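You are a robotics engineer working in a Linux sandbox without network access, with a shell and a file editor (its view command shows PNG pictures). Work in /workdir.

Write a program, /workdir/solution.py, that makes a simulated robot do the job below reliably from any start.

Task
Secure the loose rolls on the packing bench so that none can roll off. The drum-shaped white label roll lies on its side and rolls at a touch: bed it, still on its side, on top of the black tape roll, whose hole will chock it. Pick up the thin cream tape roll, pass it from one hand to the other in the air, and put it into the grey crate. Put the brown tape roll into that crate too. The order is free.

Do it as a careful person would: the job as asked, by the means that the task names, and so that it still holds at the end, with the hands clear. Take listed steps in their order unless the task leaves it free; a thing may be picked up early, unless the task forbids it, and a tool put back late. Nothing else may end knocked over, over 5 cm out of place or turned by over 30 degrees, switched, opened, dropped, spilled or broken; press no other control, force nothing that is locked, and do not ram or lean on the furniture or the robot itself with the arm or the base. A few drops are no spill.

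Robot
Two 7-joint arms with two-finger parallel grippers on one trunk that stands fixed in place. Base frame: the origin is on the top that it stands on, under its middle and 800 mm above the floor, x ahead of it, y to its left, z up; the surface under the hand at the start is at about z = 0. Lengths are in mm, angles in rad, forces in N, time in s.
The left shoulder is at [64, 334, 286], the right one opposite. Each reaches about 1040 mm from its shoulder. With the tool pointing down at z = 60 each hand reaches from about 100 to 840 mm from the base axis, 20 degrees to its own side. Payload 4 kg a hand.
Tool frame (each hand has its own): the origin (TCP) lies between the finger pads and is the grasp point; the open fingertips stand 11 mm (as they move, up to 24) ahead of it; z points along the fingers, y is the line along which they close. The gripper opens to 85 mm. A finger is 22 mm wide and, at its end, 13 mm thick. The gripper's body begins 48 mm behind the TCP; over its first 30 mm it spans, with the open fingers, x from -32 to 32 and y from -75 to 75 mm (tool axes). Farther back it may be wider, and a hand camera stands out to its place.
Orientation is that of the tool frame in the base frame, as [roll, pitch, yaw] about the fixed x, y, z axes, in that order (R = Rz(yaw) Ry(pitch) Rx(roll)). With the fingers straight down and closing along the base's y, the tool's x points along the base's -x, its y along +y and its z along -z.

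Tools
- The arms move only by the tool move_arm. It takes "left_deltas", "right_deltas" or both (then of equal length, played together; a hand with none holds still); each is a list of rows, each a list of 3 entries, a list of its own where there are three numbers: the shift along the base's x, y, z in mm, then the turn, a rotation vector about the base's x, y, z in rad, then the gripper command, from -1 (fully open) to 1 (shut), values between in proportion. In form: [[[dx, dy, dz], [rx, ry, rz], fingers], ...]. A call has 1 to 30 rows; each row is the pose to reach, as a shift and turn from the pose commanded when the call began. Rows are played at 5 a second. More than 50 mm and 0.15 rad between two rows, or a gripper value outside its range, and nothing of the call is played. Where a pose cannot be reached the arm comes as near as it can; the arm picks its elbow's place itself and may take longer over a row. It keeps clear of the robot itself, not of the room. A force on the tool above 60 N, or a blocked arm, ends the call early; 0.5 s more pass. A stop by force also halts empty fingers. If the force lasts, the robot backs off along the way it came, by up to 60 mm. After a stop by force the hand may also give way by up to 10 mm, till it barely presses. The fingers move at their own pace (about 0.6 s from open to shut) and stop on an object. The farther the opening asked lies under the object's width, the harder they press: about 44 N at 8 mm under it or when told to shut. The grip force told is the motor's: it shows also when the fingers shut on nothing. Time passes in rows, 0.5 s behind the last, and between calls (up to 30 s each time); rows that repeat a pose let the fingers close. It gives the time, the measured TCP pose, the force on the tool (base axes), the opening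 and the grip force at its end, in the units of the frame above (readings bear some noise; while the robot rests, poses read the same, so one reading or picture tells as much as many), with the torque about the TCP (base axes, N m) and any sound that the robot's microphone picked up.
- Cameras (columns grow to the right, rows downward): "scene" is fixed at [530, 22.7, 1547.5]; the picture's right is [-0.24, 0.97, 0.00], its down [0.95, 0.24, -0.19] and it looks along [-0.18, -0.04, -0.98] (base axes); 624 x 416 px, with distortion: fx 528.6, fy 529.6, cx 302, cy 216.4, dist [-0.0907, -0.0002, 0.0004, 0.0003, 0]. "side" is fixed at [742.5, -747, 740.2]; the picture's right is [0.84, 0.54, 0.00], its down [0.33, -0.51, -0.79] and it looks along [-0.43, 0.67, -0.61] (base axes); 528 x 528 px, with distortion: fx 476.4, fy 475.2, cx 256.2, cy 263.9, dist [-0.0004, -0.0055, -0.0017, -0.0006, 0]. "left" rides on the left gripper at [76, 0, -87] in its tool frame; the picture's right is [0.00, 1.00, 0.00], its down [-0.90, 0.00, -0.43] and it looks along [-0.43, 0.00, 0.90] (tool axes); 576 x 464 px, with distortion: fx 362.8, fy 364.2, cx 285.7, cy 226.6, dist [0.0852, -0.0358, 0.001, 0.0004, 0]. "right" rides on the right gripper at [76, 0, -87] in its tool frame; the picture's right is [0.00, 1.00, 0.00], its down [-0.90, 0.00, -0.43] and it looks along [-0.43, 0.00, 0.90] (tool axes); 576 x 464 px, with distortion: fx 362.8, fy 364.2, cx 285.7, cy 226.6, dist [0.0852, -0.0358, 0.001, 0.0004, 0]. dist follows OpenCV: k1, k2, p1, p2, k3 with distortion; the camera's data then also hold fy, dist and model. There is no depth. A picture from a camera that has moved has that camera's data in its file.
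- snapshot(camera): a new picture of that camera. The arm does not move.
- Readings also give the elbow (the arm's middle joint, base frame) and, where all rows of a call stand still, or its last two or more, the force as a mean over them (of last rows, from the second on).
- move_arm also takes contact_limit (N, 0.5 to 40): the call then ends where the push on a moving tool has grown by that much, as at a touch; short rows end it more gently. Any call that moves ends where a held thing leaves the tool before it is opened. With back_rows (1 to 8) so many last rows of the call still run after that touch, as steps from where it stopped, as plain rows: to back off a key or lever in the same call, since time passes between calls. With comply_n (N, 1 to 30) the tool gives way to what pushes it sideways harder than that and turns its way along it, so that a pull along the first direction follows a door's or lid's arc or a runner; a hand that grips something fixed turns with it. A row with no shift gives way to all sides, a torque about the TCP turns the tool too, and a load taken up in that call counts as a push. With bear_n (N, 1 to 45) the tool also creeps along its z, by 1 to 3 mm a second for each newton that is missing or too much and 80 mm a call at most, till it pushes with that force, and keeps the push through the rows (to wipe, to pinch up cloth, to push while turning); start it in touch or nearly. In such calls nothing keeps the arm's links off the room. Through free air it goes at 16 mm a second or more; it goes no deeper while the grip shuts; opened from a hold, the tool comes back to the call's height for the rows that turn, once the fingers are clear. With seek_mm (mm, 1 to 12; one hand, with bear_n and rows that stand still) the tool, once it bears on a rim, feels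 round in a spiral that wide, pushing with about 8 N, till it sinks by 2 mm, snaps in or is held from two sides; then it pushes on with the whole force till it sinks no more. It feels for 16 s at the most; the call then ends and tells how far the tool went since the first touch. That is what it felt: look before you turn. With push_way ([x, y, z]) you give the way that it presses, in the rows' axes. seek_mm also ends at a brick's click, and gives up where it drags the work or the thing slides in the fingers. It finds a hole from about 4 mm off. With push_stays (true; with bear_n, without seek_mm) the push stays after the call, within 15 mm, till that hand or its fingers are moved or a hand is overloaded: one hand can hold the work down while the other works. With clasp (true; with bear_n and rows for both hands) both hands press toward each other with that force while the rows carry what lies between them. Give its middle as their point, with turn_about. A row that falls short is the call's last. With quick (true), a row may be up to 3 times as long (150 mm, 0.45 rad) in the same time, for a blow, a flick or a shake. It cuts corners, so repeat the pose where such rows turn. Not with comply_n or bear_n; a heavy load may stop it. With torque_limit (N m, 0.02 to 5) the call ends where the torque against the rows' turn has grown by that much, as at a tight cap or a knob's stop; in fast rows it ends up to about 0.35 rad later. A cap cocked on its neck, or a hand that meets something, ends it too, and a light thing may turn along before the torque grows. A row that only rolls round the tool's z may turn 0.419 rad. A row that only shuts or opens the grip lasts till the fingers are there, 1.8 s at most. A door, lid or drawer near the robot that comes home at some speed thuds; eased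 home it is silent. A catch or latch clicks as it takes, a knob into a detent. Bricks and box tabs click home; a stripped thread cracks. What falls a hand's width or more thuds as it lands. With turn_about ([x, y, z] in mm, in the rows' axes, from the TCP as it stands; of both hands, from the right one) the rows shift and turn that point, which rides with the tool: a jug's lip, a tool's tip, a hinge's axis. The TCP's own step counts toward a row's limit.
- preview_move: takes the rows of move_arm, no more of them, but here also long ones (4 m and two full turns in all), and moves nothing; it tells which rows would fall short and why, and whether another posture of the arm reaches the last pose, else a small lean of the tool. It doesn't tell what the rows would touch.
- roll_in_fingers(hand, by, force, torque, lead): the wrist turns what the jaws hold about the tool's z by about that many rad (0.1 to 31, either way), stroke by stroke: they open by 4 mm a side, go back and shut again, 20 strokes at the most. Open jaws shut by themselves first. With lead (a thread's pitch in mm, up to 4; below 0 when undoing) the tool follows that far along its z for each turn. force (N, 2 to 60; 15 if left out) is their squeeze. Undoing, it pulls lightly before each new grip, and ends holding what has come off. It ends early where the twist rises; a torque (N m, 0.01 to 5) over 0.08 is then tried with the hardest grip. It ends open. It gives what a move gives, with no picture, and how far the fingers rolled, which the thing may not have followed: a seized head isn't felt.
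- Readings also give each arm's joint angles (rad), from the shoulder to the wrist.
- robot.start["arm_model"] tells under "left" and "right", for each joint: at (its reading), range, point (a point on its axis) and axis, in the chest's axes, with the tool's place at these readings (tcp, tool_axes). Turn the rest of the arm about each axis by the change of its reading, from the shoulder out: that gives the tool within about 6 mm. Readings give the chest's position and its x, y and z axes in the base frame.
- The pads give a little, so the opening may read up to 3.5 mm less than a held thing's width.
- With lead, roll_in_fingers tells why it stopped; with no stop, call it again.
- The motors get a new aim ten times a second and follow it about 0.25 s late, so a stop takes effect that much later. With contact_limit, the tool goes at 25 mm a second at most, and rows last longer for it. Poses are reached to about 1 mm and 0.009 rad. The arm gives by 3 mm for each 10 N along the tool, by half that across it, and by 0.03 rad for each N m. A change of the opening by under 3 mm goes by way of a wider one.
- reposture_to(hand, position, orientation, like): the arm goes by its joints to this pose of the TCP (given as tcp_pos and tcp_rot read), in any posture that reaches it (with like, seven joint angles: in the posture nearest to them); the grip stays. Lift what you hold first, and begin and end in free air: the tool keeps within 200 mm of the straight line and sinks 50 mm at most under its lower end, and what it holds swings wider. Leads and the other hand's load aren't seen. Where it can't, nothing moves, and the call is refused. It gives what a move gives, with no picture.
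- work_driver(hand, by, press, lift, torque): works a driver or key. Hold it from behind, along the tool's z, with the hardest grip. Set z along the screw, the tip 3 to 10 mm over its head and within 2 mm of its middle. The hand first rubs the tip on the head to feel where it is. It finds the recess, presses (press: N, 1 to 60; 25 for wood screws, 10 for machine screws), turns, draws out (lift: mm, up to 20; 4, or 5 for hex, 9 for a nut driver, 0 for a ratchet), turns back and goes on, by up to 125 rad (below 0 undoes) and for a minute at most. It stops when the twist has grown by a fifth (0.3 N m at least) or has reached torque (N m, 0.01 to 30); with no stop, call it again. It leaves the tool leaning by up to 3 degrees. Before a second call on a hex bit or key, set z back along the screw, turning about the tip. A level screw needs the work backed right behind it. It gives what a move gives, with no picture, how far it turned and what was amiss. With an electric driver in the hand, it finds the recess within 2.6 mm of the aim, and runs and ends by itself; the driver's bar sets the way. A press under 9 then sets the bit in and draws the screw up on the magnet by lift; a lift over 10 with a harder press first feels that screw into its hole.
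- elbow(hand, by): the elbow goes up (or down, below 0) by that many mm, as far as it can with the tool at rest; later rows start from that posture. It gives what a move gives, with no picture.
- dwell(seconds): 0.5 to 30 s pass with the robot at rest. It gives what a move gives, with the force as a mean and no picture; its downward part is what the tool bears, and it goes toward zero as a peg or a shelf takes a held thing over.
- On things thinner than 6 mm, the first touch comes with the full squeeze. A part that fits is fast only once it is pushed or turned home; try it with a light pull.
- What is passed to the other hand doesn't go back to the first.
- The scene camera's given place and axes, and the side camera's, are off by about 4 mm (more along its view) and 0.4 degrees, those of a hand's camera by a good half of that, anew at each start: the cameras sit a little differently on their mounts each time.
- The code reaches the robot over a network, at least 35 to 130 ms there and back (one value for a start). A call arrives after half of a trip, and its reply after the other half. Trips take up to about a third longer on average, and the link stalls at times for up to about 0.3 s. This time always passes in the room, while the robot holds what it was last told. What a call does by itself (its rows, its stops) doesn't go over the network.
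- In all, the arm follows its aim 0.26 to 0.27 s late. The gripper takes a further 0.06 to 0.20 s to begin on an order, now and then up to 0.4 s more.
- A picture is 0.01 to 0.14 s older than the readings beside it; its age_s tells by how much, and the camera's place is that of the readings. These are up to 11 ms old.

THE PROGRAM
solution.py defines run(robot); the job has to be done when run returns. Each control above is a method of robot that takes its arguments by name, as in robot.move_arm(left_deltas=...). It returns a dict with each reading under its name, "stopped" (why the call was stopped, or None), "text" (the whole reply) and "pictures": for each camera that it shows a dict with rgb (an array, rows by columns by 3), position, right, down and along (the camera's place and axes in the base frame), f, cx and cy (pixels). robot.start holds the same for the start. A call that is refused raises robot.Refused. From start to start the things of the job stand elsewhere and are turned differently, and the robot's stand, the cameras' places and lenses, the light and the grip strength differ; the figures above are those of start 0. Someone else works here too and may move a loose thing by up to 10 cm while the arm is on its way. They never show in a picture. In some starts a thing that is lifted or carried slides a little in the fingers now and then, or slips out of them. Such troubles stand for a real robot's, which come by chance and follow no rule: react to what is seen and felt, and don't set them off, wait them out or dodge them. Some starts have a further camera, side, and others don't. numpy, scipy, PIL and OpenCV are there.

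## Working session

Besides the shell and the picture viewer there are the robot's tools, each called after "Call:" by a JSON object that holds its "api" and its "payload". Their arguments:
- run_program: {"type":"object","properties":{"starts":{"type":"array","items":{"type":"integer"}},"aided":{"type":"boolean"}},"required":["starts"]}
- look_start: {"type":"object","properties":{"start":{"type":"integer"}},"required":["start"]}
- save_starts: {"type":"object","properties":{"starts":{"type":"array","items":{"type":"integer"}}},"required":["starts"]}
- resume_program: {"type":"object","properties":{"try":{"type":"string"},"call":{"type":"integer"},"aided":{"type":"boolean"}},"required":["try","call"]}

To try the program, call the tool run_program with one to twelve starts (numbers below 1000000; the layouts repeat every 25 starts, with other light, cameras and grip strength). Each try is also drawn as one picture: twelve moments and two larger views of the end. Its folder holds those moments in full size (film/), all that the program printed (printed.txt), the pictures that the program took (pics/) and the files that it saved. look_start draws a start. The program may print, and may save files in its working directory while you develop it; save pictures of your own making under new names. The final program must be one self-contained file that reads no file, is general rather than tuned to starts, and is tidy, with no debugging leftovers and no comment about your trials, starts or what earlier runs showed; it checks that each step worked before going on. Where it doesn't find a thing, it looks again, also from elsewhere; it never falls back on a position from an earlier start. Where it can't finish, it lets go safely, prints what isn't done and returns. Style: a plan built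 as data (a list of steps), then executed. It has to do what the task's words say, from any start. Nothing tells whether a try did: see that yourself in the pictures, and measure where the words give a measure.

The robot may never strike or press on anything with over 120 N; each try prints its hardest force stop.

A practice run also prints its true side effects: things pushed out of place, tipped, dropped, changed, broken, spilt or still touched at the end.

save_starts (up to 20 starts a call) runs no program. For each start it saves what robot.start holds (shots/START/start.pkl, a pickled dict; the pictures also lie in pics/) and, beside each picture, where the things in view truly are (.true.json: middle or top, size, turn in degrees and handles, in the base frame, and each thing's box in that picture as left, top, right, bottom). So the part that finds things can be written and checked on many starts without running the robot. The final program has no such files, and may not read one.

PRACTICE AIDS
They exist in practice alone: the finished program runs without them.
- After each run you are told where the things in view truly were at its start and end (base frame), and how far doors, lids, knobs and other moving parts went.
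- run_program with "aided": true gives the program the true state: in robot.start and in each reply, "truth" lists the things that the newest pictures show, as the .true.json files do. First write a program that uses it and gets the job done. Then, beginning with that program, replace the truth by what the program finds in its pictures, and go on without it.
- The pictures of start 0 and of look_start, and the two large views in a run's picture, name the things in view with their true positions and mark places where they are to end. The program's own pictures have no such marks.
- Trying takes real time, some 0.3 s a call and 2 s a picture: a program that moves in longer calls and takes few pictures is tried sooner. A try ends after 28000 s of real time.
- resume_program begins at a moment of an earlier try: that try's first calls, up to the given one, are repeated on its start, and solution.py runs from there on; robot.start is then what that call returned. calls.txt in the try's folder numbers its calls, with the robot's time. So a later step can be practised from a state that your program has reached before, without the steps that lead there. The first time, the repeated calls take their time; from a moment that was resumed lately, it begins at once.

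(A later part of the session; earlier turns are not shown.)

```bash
    leans = [(0, 0), (10, 0), (-10, 0), (20, 0), (-20, 0), (48, -26), (-48, 26)]
    for out, (lean, along), side in product(circle(0, roll.axis, 1, 36), leans, (1, -1)):
        closing = side * np.cross(roll.axis, out)
        pointing = -np.cos(lean * DEG) * out + np.sin(lean * DEG) * roll.axis
        pose = tool_pose(roll.centre + along * roll.axis + 3 * pointing, closing, pointing)
        yield Grip(0.7 * abs(lean), pose, 2 * roll.kind.radius, 30)


def grips(roll):
    return girth_grips(roll) if roll.kind is LABEL else chain(wall_grips(roll), face_grips(roll))


def slant(pose):
    """Angle of the fingers from straight down."""
    return np.arccos(np.clip(-pose[2, 2], -1, 1))


def tightness(room):
    return 2.0 * np.maximum(0, 22 - room)


def carrying(load, centre, axis, count):
    """The tool poses that put a load's centre and axis here, at steps around that axis."""
    for sign, spin in product((1, -1), np.arange(count) * TURN / count):
        axes = rotation(spin * axis) @ aligning(load.axis, sign * axis)
        yield make_pose(centre - axes @ load.centre, axes)


class Worker(Observer):
    """The steps of the job and the tests of whether each is done."""

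    def __init__(self, robot):
        super().__init__(robot)
        self.ready = self.inspected = False
        self.receiver = None
        self.bedded = False

    # ---- what holds

    def in_crate(self, kind):
        return kind in self.rolls and self.crate.contains(self.rolls[kind])

    def passed(self):
        return self.receiver is not None

    # ---- getting ready

    def survey(self):
        """Takes both arms to their rest poses, calibrates the cameras and looks the bench over."""
        self.carton = self.carton or find_carton([self.scene()])
        views = []
        for hand in self.hands:
            self.set_fingers(hand, OPEN)
            option = Option(0, hand, [hand.home], OPEN)
            route = self._by_joints(option, ROOMY)
            if route:
                self._travel(option, route)
            self.park(hand)
            picture = self.picture(hand.side)
            if not self.calibrate(hand, picture):
                self.move(hand, shifted(hand.pose, 80 * X))
                picture = self.picture(hand.side)
                self.calibrate(hand, picture)
            views.append(self.view(hand, picture))
            hand.white = views[-1].white
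        self.carton = find_carton(views + [self.scene()])
        for kind in KINDS:
            fit = self.spot(views[-1], kind, *BENCH)
            if fit:
                self.rolls[kind] = fit
        self.find_crate()
        self.ready = True

    # ---- gripping

    def grip_options(self, hand, roll, candidates):
        """The grips that keep the hand clear, as options with the grip that each stands for."""
        options = {}
        for grip in candidates:
            poses = np.array([backed(grip.pose, distance) for distance in (0, 25, 50, 75, HOVER)])
            if not (hand.arm.spans(poses[0]) and hand.arm.spans(poses[-1])):
                continue
            fingers, body = finger_balls(grip.opening), body_balls(grip.opening)
            low = carried(np.vstack([fingers, finger_balls(grip.width), body]), grip.pose)
            palm = carried(body, grip.pose)
            if ((low[:, 2] - low[:, 3]).min() < self.floor(roll.centre) + 1
                    or (roll.distance(palm[:, :3]) - palm[:, 3]).min() < 1):
                continue
            room = self.clearance(hand, np.vstack([fingers, body]), poses, skip=[roll.kind]).min()
            if room > 3:
                cost = grip.cost + tightness(room) + 4 * gap(hand.pose, grip.pose)[1]
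                options[Option(cost, hand, [poses[-1], poses[0]], grip.opening)] = grip
        return options

    def close_on(self, hand, roll, grip, sight):
        """From the hover pose: looks, comes nearer, looks again, feels its way in and closes."""
        goal = grip.pose
        for _ in range(2):
            seen = sight(roll)
            goal, roll = roll.motion_to(seen) @ goal, seen
            self.move(hand, backed(goal, grip.depth + 12), step=20.0)
        touched = self.feel(hand, backed(goal, 14), 4.0)
        if touched or self.feel(hand, goal, 4.0):
            self.move(hand, backed(hand.pose, 70), step=15.0)
            raise Setback(f"the fingers met something beside the {roll.kind.name}")
        self.set_fingers(hand, 0)
        if abs(hand.opening - grip.width) > 6:
            self.set_fingers(hand, grip.opening)
            self.move(hand, backed(hand.pose, 70), step=15.0)
            raise Setback(f"the fingers did not close on the {roll.kind.name}")
        held = roll.moved(np.linalg.inv(hand.pose))
        return replace(held, centre=held.centre - Y * (np.linalg.inv(hand.pose) @ goal)[1, 3])

    def pick(self, kind):
        roll = self.find(kind)
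        if kind is LABEL:
            self.find(BLACK)
        candidates = [replace(grip, cost=grip.cost + 0.5 * slant(grip.pose) / DEG)
                      for grip in grips(roll) if slant(grip.pose) < 52 * DEG]
        hands = [self.receiver] if kind is CREAM and self.receiver else self.hands
        options = {}
        for hand in sorted(hands, key=lambda hand: np.linalg.norm(hand.arm.points[0] - roll.centre)):
            self.park(self.other(hand))
            options = {option: grip for option, grip in self.grip_options(hand, roll, candidates).items()
                       if kind is not LABEL or self.can_bed(hand, roll.moved(np.linalg.inv(grip.pose)))}
            try:
                option = self.choose(options, f"the {kind.name}")
                break
            except Setback:
                if hand is hands[-1] and len(hands) == 1:
                    raise
        else:
            raise Setback(f"no clear way to the {kind.name}")
        hand.load = self.close_on(hand, roll, options[option], lambda expected: self.sight(hand, expected))
        hand.width = hand.opening
        self.forget(kind)
        self.move(hand, backed(hand.pose, 20), step=8.0)
        self.move(hand, backed(hand.pose, HOVER - 20), step=20.0)
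        self.check_load(hand)

    def hand_over(self):
        """Holds the cream roll upright over the crate, where the other hand takes it by the far side of its wall."""
        giver = self.holder(CREAM)
        taker = self.other(giver)
        self.park(taker)
        towards = unit(taker.arm.points[0] - giver.arm.points[0])
        options = []
        for ahead, height, yaw in product((0, 70, -70), (330, 390), (0, 20, -20)):
            centre = self.crate.centre + ahead * X - 40 * towards + height * UP
            axis = rotation(yaw * DEG * UP) @ towards
            for pose in carrying(giver.load, centre, axis, 12):
                room = self.clearance(giver, giver.shape(giver.opening), pose)[0]
                if pose[:3, 2] @ towards > -0.3 and room > 20:
                    hanging = (pose[2, 3] - height) / 47
                    cost = 0.1 * abs(ahead) + 0.15 * (height - 330) + 0.3 * abs(yaw) - 6 * hanging
                    options.append(Option(cost + 4 * gap(giver.pose, pose)[1], giver, [pose, backed(pose, 70)],
                                          giver.opening))
        self.choose(options, "the hand-over")
        self.check_load(giver)
        roll = giver.load.moved(giver.pose)

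        def sight(expected):
            fit = self.in_air(self.view(taker), expected)
            if not fit:
                raise Setback("the cream tape roll is not seen in the other hand")
            giver.load = fit.moved(np.linalg.inv(giver.pose))
            if not fit.near(expected, 12, 10 * DEG):
                raise Setback("the cream tape roll has slid in the fingers")
            return fit

        candidates = [grip for grip in wall_grips(roll) if grip.pose[:3, 2] @ towards < -0.3]
        options = self.grip_options(taker, roll, candidates)
        held = self.close_on(taker, roll, options[self.choose(options, "the held roll")], sight)
        taker.load, taker.width = held, taker.opening
        giver.load = None
        self.set_fingers(giver, giver.width + 24)
        self.move(giver, backed(giver.pose, 70), step=15.0)
        self.receiver = taker
        self.park(giver)

    # ---- setting down

    def lower(self, hand, goal):
        """Feels the load down to its support; it is a setback if that is not at the expected height."""
        self.move(hand, shifted(goal, 18 * UP), step=20.0)
        if not self.feel(hand, shifted(goal, -9 * UP), 3.0) or hand.pose[2, 3] > goal[2, 3] + 12:
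            self.move(hand, shifted(hand.pose, 70 * UP), step=15.0)
            raise Setback(f"the {hand.load.kind.name} did not come to rest where expected")

    def release(self, hand):
        roll, hand.load = hand.load.moved(hand.pose), None
        self.rolls[roll.kind] = roll
        self.set_fingers(hand, hand.width + 22)
        self.move(hand, backed(hand.pose, 24), step=6.0)
        self.move(hand, backed(hand.pose, 36), step=18.0)
        return roll

    def set_down(self, hand, spots, purpose):
        """Sets the load down at the cheapest of some (cost, place) spots."""
        load, options = hand.load, {}
        shape = np.vstack([hand.shape(hand.opening), body_balls(min(hand.opening + 22, OPEN))])
        attitudes = [pose for tilt, cost in ((rest_tilt(load.kind), 0), (55 * DEG, 40))
                     for yaw in np.arange(0, TURN, 30 * DEG)[:12 if tilt else 1]
                     for pose in carrying(load, np.zeros(3), np.cos(tilt) * UP + np.sin(tilt) * heading(yaw), 12)
                     if slant(pose) < 50 * DEG and (load.kind is not LABEL or not cost)]
        attitudes = sorted(attitudes, key=lambda pose: load.moved(pose).drop + slant(pose))[:36]
        for (cost, place), attitude in product(spots, attitudes):
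            drop = load.moved(attitude).drop
            goal = shifted(attitude, place + (self.floor(place) + drop) * UP)
            poses = [shifted(goal, height * UP) for height in np.linspace(0, Crate.HEIGHT + 35, 6)]
            room = self.clearance(hand, shape, np.array(poses + [backed(goal, 60)])).min()
            if room > 4:
                cost += 1.5 * max(0, 30 - room) + drop + 0.5 * slant(goal) / DEG + 4 * gap(hand.pose, goal)[1]
                options[Option(cost, hand, [poses[-1], goal], hand.opening)] = goal
        goal = options[self.choose(options, purpose)]
        picture = self.picture(hand.side)
        self.check_load(hand, picture)
        self.refresh(self.view(hand, picture))
        goal = goal @ np.linalg.inv(load.motion_to(hand.load))
        way = np.array(between(hand.pose, goal, 30.0))
        if self.clearance(hand, hand.shape(hand.opening), way).min() < 2:
            raise Setback(f"the way down to {purpose} is no longer clear")
        self.lower(hand, goal)
        roll = self.release(hand)
        self.move(hand, shifted(hand.pose, 80 * UP))
        return roll

    def stow(self, kind):
        hand, crate = self.holder(kind), self.crate
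        self.park(self.other(hand))
        spots = [(0.05 * abs(abs(along) - 80) + 0.05 * abs(aside),
                  crate.centre + along * crate.axis + aside * np.cross(UP, crate.axis))
                 for along, aside in product((-110, -80, -40, 0, 40, 80, 110), (-60, -30, 0, 30, 60))]
        roll = self.set_down(hand, spots, "the crate's floor")
        self.sight(hand, self.resting(roll))

    def bed_poses(self, load, black):
        """(cost, tool pose) for the ways to lay a held label roll on the black roll."""
        for yaw in np.arange(0, TURN, 15 * DEG):
            axis = heading(yaw)
            centre = black.centre + (BLACK.length / 2 + LABEL.radius) * UP + CHOCK * axis
            for pose in carrying(load, centre, axis, 36):
                if slant(pose) < 52 * DEG:
                    yield 0.6 * slant(pose) / DEG + 25 * (pose[:3, 0] @ axis > 0), pose

    def can_bed(self, hand, load):
        return True

    def bed(self):
        """Lays the label roll on the black roll so that one end sinks into the hole."""
        hand = self.holder(LABEL)
        black = self.find(BLACK)
        self.park(self.other(hand))
        if black.tilt > 10 * DEG:
            raise Setback("the black tape roll does not lie flat")
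        load, options = hand.load, {}
        for cost, goal in self.bed_poses(load, black):
            poses = np.array([backed(goal, 60), shifted(goal, 50 * UP), goal])
            room = self.clearance(hand, hand.shape(OPEN), poses, skip=[BLACK]).min()
            if room > 3:
                cost += tightness(room) + 4 * gap(hand.pose, goal)[1]
                options[Option(cost, hand, [shifted(goal, 40 * UP), goal], hand.opening)] = goal
        goal = options[self.choose(options, "the black tape roll")]
        for height in (40, 18):
            self.move(hand, shifted(goal, height * UP), step=20.0)
            picture = self.picture(hand.side)
            self.check_load(hand, picture)
            seen = self.resting(fit_roll(self.view(hand, picture), black, 3.0, 1.0, 0.0, needed=0.15))
            print("black", seen.score, seen.centre)
            if seen.score < FOUND:
                self.forget(BLACK)
                raise Setback("the black tape roll is not where it was seen")
            goal = black.motion_to(seen) @ goal @ np.linalg.inv(load.motion_to(hand.load))
            black, load = seen, hand.load
        self.rolls[BLACK] = black
        self.lower(hand, goal)
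        self.release(hand)
        self.check_bed(hand)

    def check_bed(self, hand):
        """Looks whether the label roll lies on its side on the black roll, and stays so."""
        self.bedded = False
        self.choose(self.lookouts(hand, self.rolls[LABEL].centre, 260.0, -24 * DEG), "a lookout")
        self.take(self.robot.dwell(seconds=2))
        picture = self.picture(hand.side)
        label = fit_roll(self.view(hand, picture), self.rolls[LABEL], 4.0, 3.0, 5 * DEG)
        black = fit_roll(self.view(hand, picture, [label]), self.rolls[BLACK], 3.0, 1.0, 0.0, needed=0.25)
        print("bed", label, black)
        if label.score < FOUND:
            self.forget(LABEL)
            raise Setback("the label roll has left the black roll")
        self.rolls[LABEL] = label
        if black.score > FOUND:
            self.rolls[BLACK] = self.resting(black)
        offset = label.centre - self.rolls[BLACK].centre
        self.bedded = bool(np.linalg.norm(offset[:2]) < 19 and offset[2] > 50 and label.tilt > 74 * DEG)
        if not self.bedded:
            raise Setback("the label roll lies askew on the black roll")

    # ---- ending

    def inspect(self):
        """With the hands clear, looks once more at all that was put away."""
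        for hand in self.hands:
            self.park(hand)
        self.inspected = True

    def let_go(self):
        """Sets down whatever is still held, on the nearest free part of the bench."""
        for hand in self.hands:
            if hand.load:
                here = hand.pose[:3, 3] * [1, 1, 0]
                spots = [(0.1 * np.linalg.norm(place - here), place) for place in places(BENCH[0], (240, 360), 120)]
                self.set_down(hand, spots, "a free place")


# ---------------------------------------------------------------------------- the plan


@dataclass
class Step:
    """One step of the plan; it is taken when it is the first one whose result does not hold."""
    part: str
    name: str
    action: Callable
    holds: Callable
    tries: int = 8


def make_plan(work):
    def cream_done():
        return work.passed() and work.in_crate(CREAM)

    return [
        Step("all", "look the bench over", work.survey, lambda: work.ready, 3),
        Step("cream", "pick up the cream tape roll", lambda: work.pick(CREAM),
             lambda: work.holder(CREAM) or cream_done()),
        Step("cream", "pass the cream tape roll to the other hand", work.hand_over, work.passed),
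        Step("cream", "put the cream tape roll into the crate", lambda: work.stow(CREAM), cream_done),
        Step("brown", "pick up the brown tape roll", lambda: work.pick(BROWN),
             lambda: work.holder(BROWN) or work.in_crate(BROWN)),
        Step("brown", "put the brown tape roll into the crate", lambda: work.stow(BROWN),
             lambda: work.in_crate(BROWN)),
        Step("label", "pick up the label roll", lambda: work.pick(LABEL),
             lambda: work.holder(LABEL) or work.bedded),
        Step("label", "bed the label roll on the black tape roll", work.bed, lambda: work.bedded),
        Step("end", "clear the hands and check the result", work.inspect, lambda: work.inspected, 4),
    ]


def attempt(robot, action):
    try:
        action()
        return True
    except (Setback, robot.Refused) as trouble:
        print(f"  setback: {trouble}")
        return False


def run(robot):
    work = Worker(robot)
    plan, given_up = make_plan(work), set()
    while "all" not in given_up:
        step = next((step for step in plan if step.part not in given_up and not step.holds()), None)
        if step is None:
            break
        if step.tries == 0:
            given_up.add(step.part)
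            any(attempt(robot, work.let_go) for _ in range(3))
            continue
        step.tries -= 1
        print(step.name)
        attempt(robot, step.action)
    undone = [step.name for step in plan if not (work.ready and step.holds())]
    print("not done: " + "; ".join(undone) if undone else "all done")
E
cat > probe.py <<'E'


# ======== development probe ========
import pickle as _pk, time as _tm, builtins as _bi, traceback as _tb
np.set_printoptions(precision=1, suppress=True, linewidth=170)
_NAMES={CREAM:'masking tape',BROWN:'parcel tape roll',BLACK:'duct tape',LABEL:'label roll'}
class _Spy:
    def __init__(s,r):
        s.r=r; s.start=r.start; s.Refused=r.Refused; s.truth={}; s.n=0; s.last=r.start; s.t=0; s.note(r.start); s.work=None
        _pk.dump(dict(r.start),open('start.pkl','wb'))
    def note(s,rep):
        if 'clock' in rep: s.last=rep; s.t=rep['clock']
        for x in rep.get('truth') or []:
            o=s.truth.get(x['name']); s.truth[x['name']]=x
            held=s.n and s.work and any(h.load and _NAMES[h.load.kind]==x['name'] for h in s.work.hands)
            if o and not held and 'size' in x and np.linalg.norm(np.subtract(o['centre'],x['centre']))>3: print(f'      T {s.t} #{s.n} {x["name"]} {o["centre"]} -> {x["centre"]} yaw {x["yaw"]} tilt {x["tilt"]}')
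    def __getattr__(s,name):
        f=getattr(s.r,name)
        def g(**k):
            s.n+=1; rep=f(**k); s.note(rep)
            if name=='snapshot':
                w=s.work
                _pk.dump(dict(pic={a:b for a,b in rep['pictures'][k['camera']].items()},truth=rep.get('truth'),cam=k['camera'],by=[x.name for x in _tb.extract_stack()[-7:-1]],
                    hands={h.side:dict(pose=h.pose,opening=h.opening,joints=h.joints,off=h.camera_offset,white=h.white,load=h.load and (h.load.kind.name,h.load.centre,h.load.axis)) for h in w.hands},
                    rolls={q.name:(r.centre,r.axis) for q,r in w.rolls.items()},crate=w.crate and (w.crate.centre,w.crate.axis)),open(f's{s.n:03d}_{k["camera"]}.pkl','wb'))
            elif name in('move_arm','reposture_to'):
                h=k.get('hand') or ('left' if 'left_deltas' in k else 'right')
                print(f'      m #{s.n} t{s.t} {name[:4]} {h[0]} {np.array(rep[h+"_tcp_pos"])} o{rep[h+"_opening"]} F{np.array(rep[h+"_contact_force"])} q{np.array(rep[h+"_joint angles"])}',(rep['stopped'] or '')[:110],[f'{a}:{b}' for a,b in rep.items() if 'sound' in a or 'hear' in a or 'micro' in a] or '')
            elif name=='preview_move' and 'short' in rep['text']: print('      preview',rep['text'][:200])
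            return rep
        return g
def _err(spy,fit):
    t=spy.truth.get(_NAMES[fit.kind]); 
    return f'{fit.kind.name[:5]} s{fit.score:.2f} c{fit.centre} tilt{fit.tilt/DEG:.1f} yaw{np.degrees(np.arctan2(fit.axis[1],fit.axis[0]))%180:.1f}'+(f' ERR{fit.centre-t["centre"]} T(yaw{t["yaw"]%180} tilt{t["tilt"]})' if t and spy.start.get('truth') else '')
def _wrap(cls,name,show):
    f=getattr(cls,name)
    def g(self,*a,**k):
        t=_tm.process_time(); r=f(self,*a,**k); show(self,r,_tm.process_time()-t,a); return r
    setattr(cls,name,g)
for _n in('spot','in_air','sight'):
    _wrap(Observer,_n,lambda w,r,t,a,n=_n:print(f'    {n} #{w.robot.n} {t:.1f}s',_err(w.robot,r) if r else None))
_wrap(Mover,'choose',lambda w,r,t,a:print(f'    chose {a[1]}: {r.hand.side} cost {r.cost:.0f} {t:.1f}s slant {slant(r.poses[-1])/DEG:.0f} x{r.poses[-1][:3,0]}'))
_wrap(Observer,'find_crate',lambda w,r,t,a:print(f'    crate s{w.crate.score:.2f}',w.crate.centre,np.degrees(np.arctan2(w.crate.axis[1],w.crate.axis[0])).round(1),w.robot.truth.get('weighing tote',{}).get('centre'),[h.camera_offset for h in w.hands],[h.white for h in w.hands]))
_init=Worker.__init__
def _i(self,robot): _init(self,robot); robot.work=self
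Worker.__init__=_i
_run=run
def run(robot):
    _run(_Spy(robot)); print('cpu',round(_tm.process_time()))
E
cat > build.sh <<'E'
#!/bin/bash
cd /workdir/dev; cat p1_*.py p2_*.py p3_*.py p4_*.py p5_*.py p6_*.py > lib.py
if [ "$1" = clean ]; then cp lib.py ../solution.py; else cat lib.py probe.py $1 > ../solution.py; fi
python3 -c "import ast;ast.parse(open('/workdir/solution.py').read())" && wc -l ../solution.py
E
chmod +x build.sh; ./build.sh; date
```

```text
1485 ../solution.py
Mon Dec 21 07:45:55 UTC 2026
```

Call:
{"api": "run_program", "payload": {"starts": [2], "aided": true}}

```text
start 2: the program ran to its end; ended at 215 s after 122 calls; force stops 0; side effects: none; picture: runs/005_start2/film.png
truly, at the start (base frame, mm): label roll middle [329.0, -194.0, 40.0], turned 148.0 degrees; duct tape middle [502.0, -109.0, 24.0], turned -117.0 degrees; masking tape middle [471.0, -349.0, 13.0], turned -97.0 degrees; weighing tote middle [400.0, 160.0, 90.0], turned 180.0 degrees; parcel tape roll middle [661.0, -352.0, 24.0], turned -108.0 degrees; right box flap middle [230.0, -528.0, 319.0], turned to 112.0 degrees (shut 0.0, open 110.0)
truly, at the end (base frame, mm): label roll middle [493.0, -103.0, 86.0], turned 151.0 degrees; duct tape middle [502.0, -109.0, 24.0], turned -117.0 degrees; masking tape middle [320.0, 130.0, 17.0], turned 159.0 degrees; weighing tote middle [400.0, 160.0, 90.0], turned -180.0 degrees; parcel tape roll middle [479.0, 190.0, 28.0], turned -94.0 degrees; right box flap middle [230.0, -528.0, 319.0], turned to 112.0 degrees (shut 0.0, open 110.0); front box flap middle [423.0, -710.0, 316.0], turned to 108.0 degrees (shut 0.0, open 110.0)
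truly, parts that move: right box flap turns from 0 (shut) to 110 (open) degrees: 112 at the start, 112 to 112 on the way, 112 at the end; front box flap turns from 0 (shut) to 110 (open) degrees: 108 at the start, 108 to 108 on the way, 108 at the end
4  0.5 -0.   2.3  0.1  0.4 -1.1]  
      m #104 t191.9 move r [ 328.9 -193.4  143.1] o79.2 F[-0.3 -1.  -3.1] q[ 0.4  0.2 -0.1  2.2  0.   0.7 -1. ]  
    in_air #105 0.3s label s0.48 c[ 329.7 -193.5  145.3] tilt89.7 yaw148.2 ERR[-0.3  0.5 -0.7] T(yaw148.0 tilt3)
bed the label roll on the black tape roll
      m #107 t196.7 move r [ 490.3 -101.4  126.4] o79.2 F[ 0.7  0.2 -3. ] q[ 0.4  0.6 -0.1  1.6  0.1  0.9 -1.1]  
    chose the black tape roll: right cost 0 0.1s slant 1 x[ 0.9 -0.5  0. ]
      m #108 t197.4 move r [ 491.1 -101.9  125. ] o79.2 F[ 0.5  0.  -2.6] q[ 0.4  0.6 -0.1  1.6  0.1  0.9 -1.1]  
    in_air #109 0.2s label s0.48 c[ 492.  -102.   127.7] tilt89.6 yaw150.3 ERR[-0.   0.  -0.3] T(yaw151.0 tilt3)
black 0.5979245456817491 [ 502.1 -108.8   24. ]
      m #110 t199.0 move r [ 491.1 -102.1  103.7] o79.2 F[ 0.3  0.7 -3.4] q[ 0.4  0.6 -0.1  1.7  0.1  0.8 -1.1]  
    in_air #111 0.2s label s0.49 c[ 491.8 -102.3  106.2] tilt89.7 yaw149.9 ERR[-0.2  0.7  0.2] T(yaw150.0 tilt4)
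black 0.5790825690350396 [ 502.1 -108.8   24. ]
      m #112 t200.4 move r [ 489.8 -102.6  102.4] o79.2 F[-0.2 -0.2 -3.5] q[ 0.4  0.6 -0.1  1.7  0.1  0.8 -1.1]  
      m #113 t202.4 move r [ 490.3 -102.2   84.9] o79.2 F[-0.5 -0.1 -2.4] q[ 0.4  0.7 -0.1  1.7  0.1  0.8 -1.1] stopped in row 7 (right hand): the force on the tool changed by as much as was asked; the commanded pose now l 
      m #114 t203.3 move r [ 491.3 -102.5   85.2] o85.2 F[ 0.4 -0.4 -0.5] q[ 0.4  0.7 -0.1  1.7  0.1  0.8 -1.1]  
      m #115 t204.7 move r [ 491.1 -103.2  110.1] o85.2 F[ 0.  -0.4 -0.6] q[ 0.4  0.6 -0.1  1.6  0.1  0.9 -1.1]  
      m #116 t205.9 move r [ 491.3 -102.   145.8] o85.2 F[-0.5 -0.6 -0.1] q[ 0.4  0.6 -0.1  1.6  0.1  1.  -1.1]  
      m #118 t207.2 move r [ 516.7 -118.6  237.9] o85.2 F[ 0.5 -1.3 -0.3] q[ 0.4  0.5 -0.1  1.4  0.   1.2 -1. ]  
    chose a lookout: right cost 0 0.0s slant 0 x[ 0.9 -0.5  0. ]
bed Roll(kind=Kind(name='label roll', radius=40.0, core=15.0, hole=12.7, length=94.0), centre=array([ 493.4, -102.7,   85. ]), axis=array([-0.9,  0.5,  0.1]), score=0.4956071422500145) Roll(kind=Kind(name='black tape roll', radius=57.5, core=41.2, hole=38.0, length=48.0), centre=array([ 502.7, -108.7,   23.6]), axis=array([0., 0., 1.]), score=0.5769508821957609)
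clear the hands and check the result
      m #122 t214.5 move r [ 399.3 -399.5  498.9] o85.2 F[ 0.5 -0.1 -0.2] q[ 0.   0.1  0.3  1.1 -0.   1.9 -1.3]  
    chose the rest pose: right cost 0 0.4s slant 0 x[ 0. -1.  0.]
all done
cpu 52
```

```bash
cd /workdir; ls; ls runs; wc -l dev/*.py; cat dev/build.sh
```

```text
dev
pics
runs
shots
solution.py
start0
summ.py
003_start0
004_start15
005_start2
    40 dev/base.py
    79 dev/e1.py
    62 dev/e2.py
    39 dev/kin.py
  1436 dev/lib.py
    13 dev/mont.py
   225 dev/p1_geometry.py
   302 dev/p2_vision.py
   104 dev/p3_arm.py
   207 dev/p4_cell.py
   180 dev/p5_look.py
   418 dev/p6_job.py
    49 dev/probe.py
    10 dev/t1.py
    17 dev/t2.py
    21 dev/t3.py
    15 dev/util.py
  3217 total
#!/bin/bash
cd /workdir/dev; cat p1_*.py p2_*.py p3_*.py p4_*.py p5_*.py p6_*.py > lib.py
if [ "$1" = clean ]; then cp lib.py ../solution.py; else cat lib.py probe.py $1 > ../solution.py; fi
python3 -c "import ast;ast.parse(open('/workdir/solution.py').read())" && wc -l ../solution.py
```

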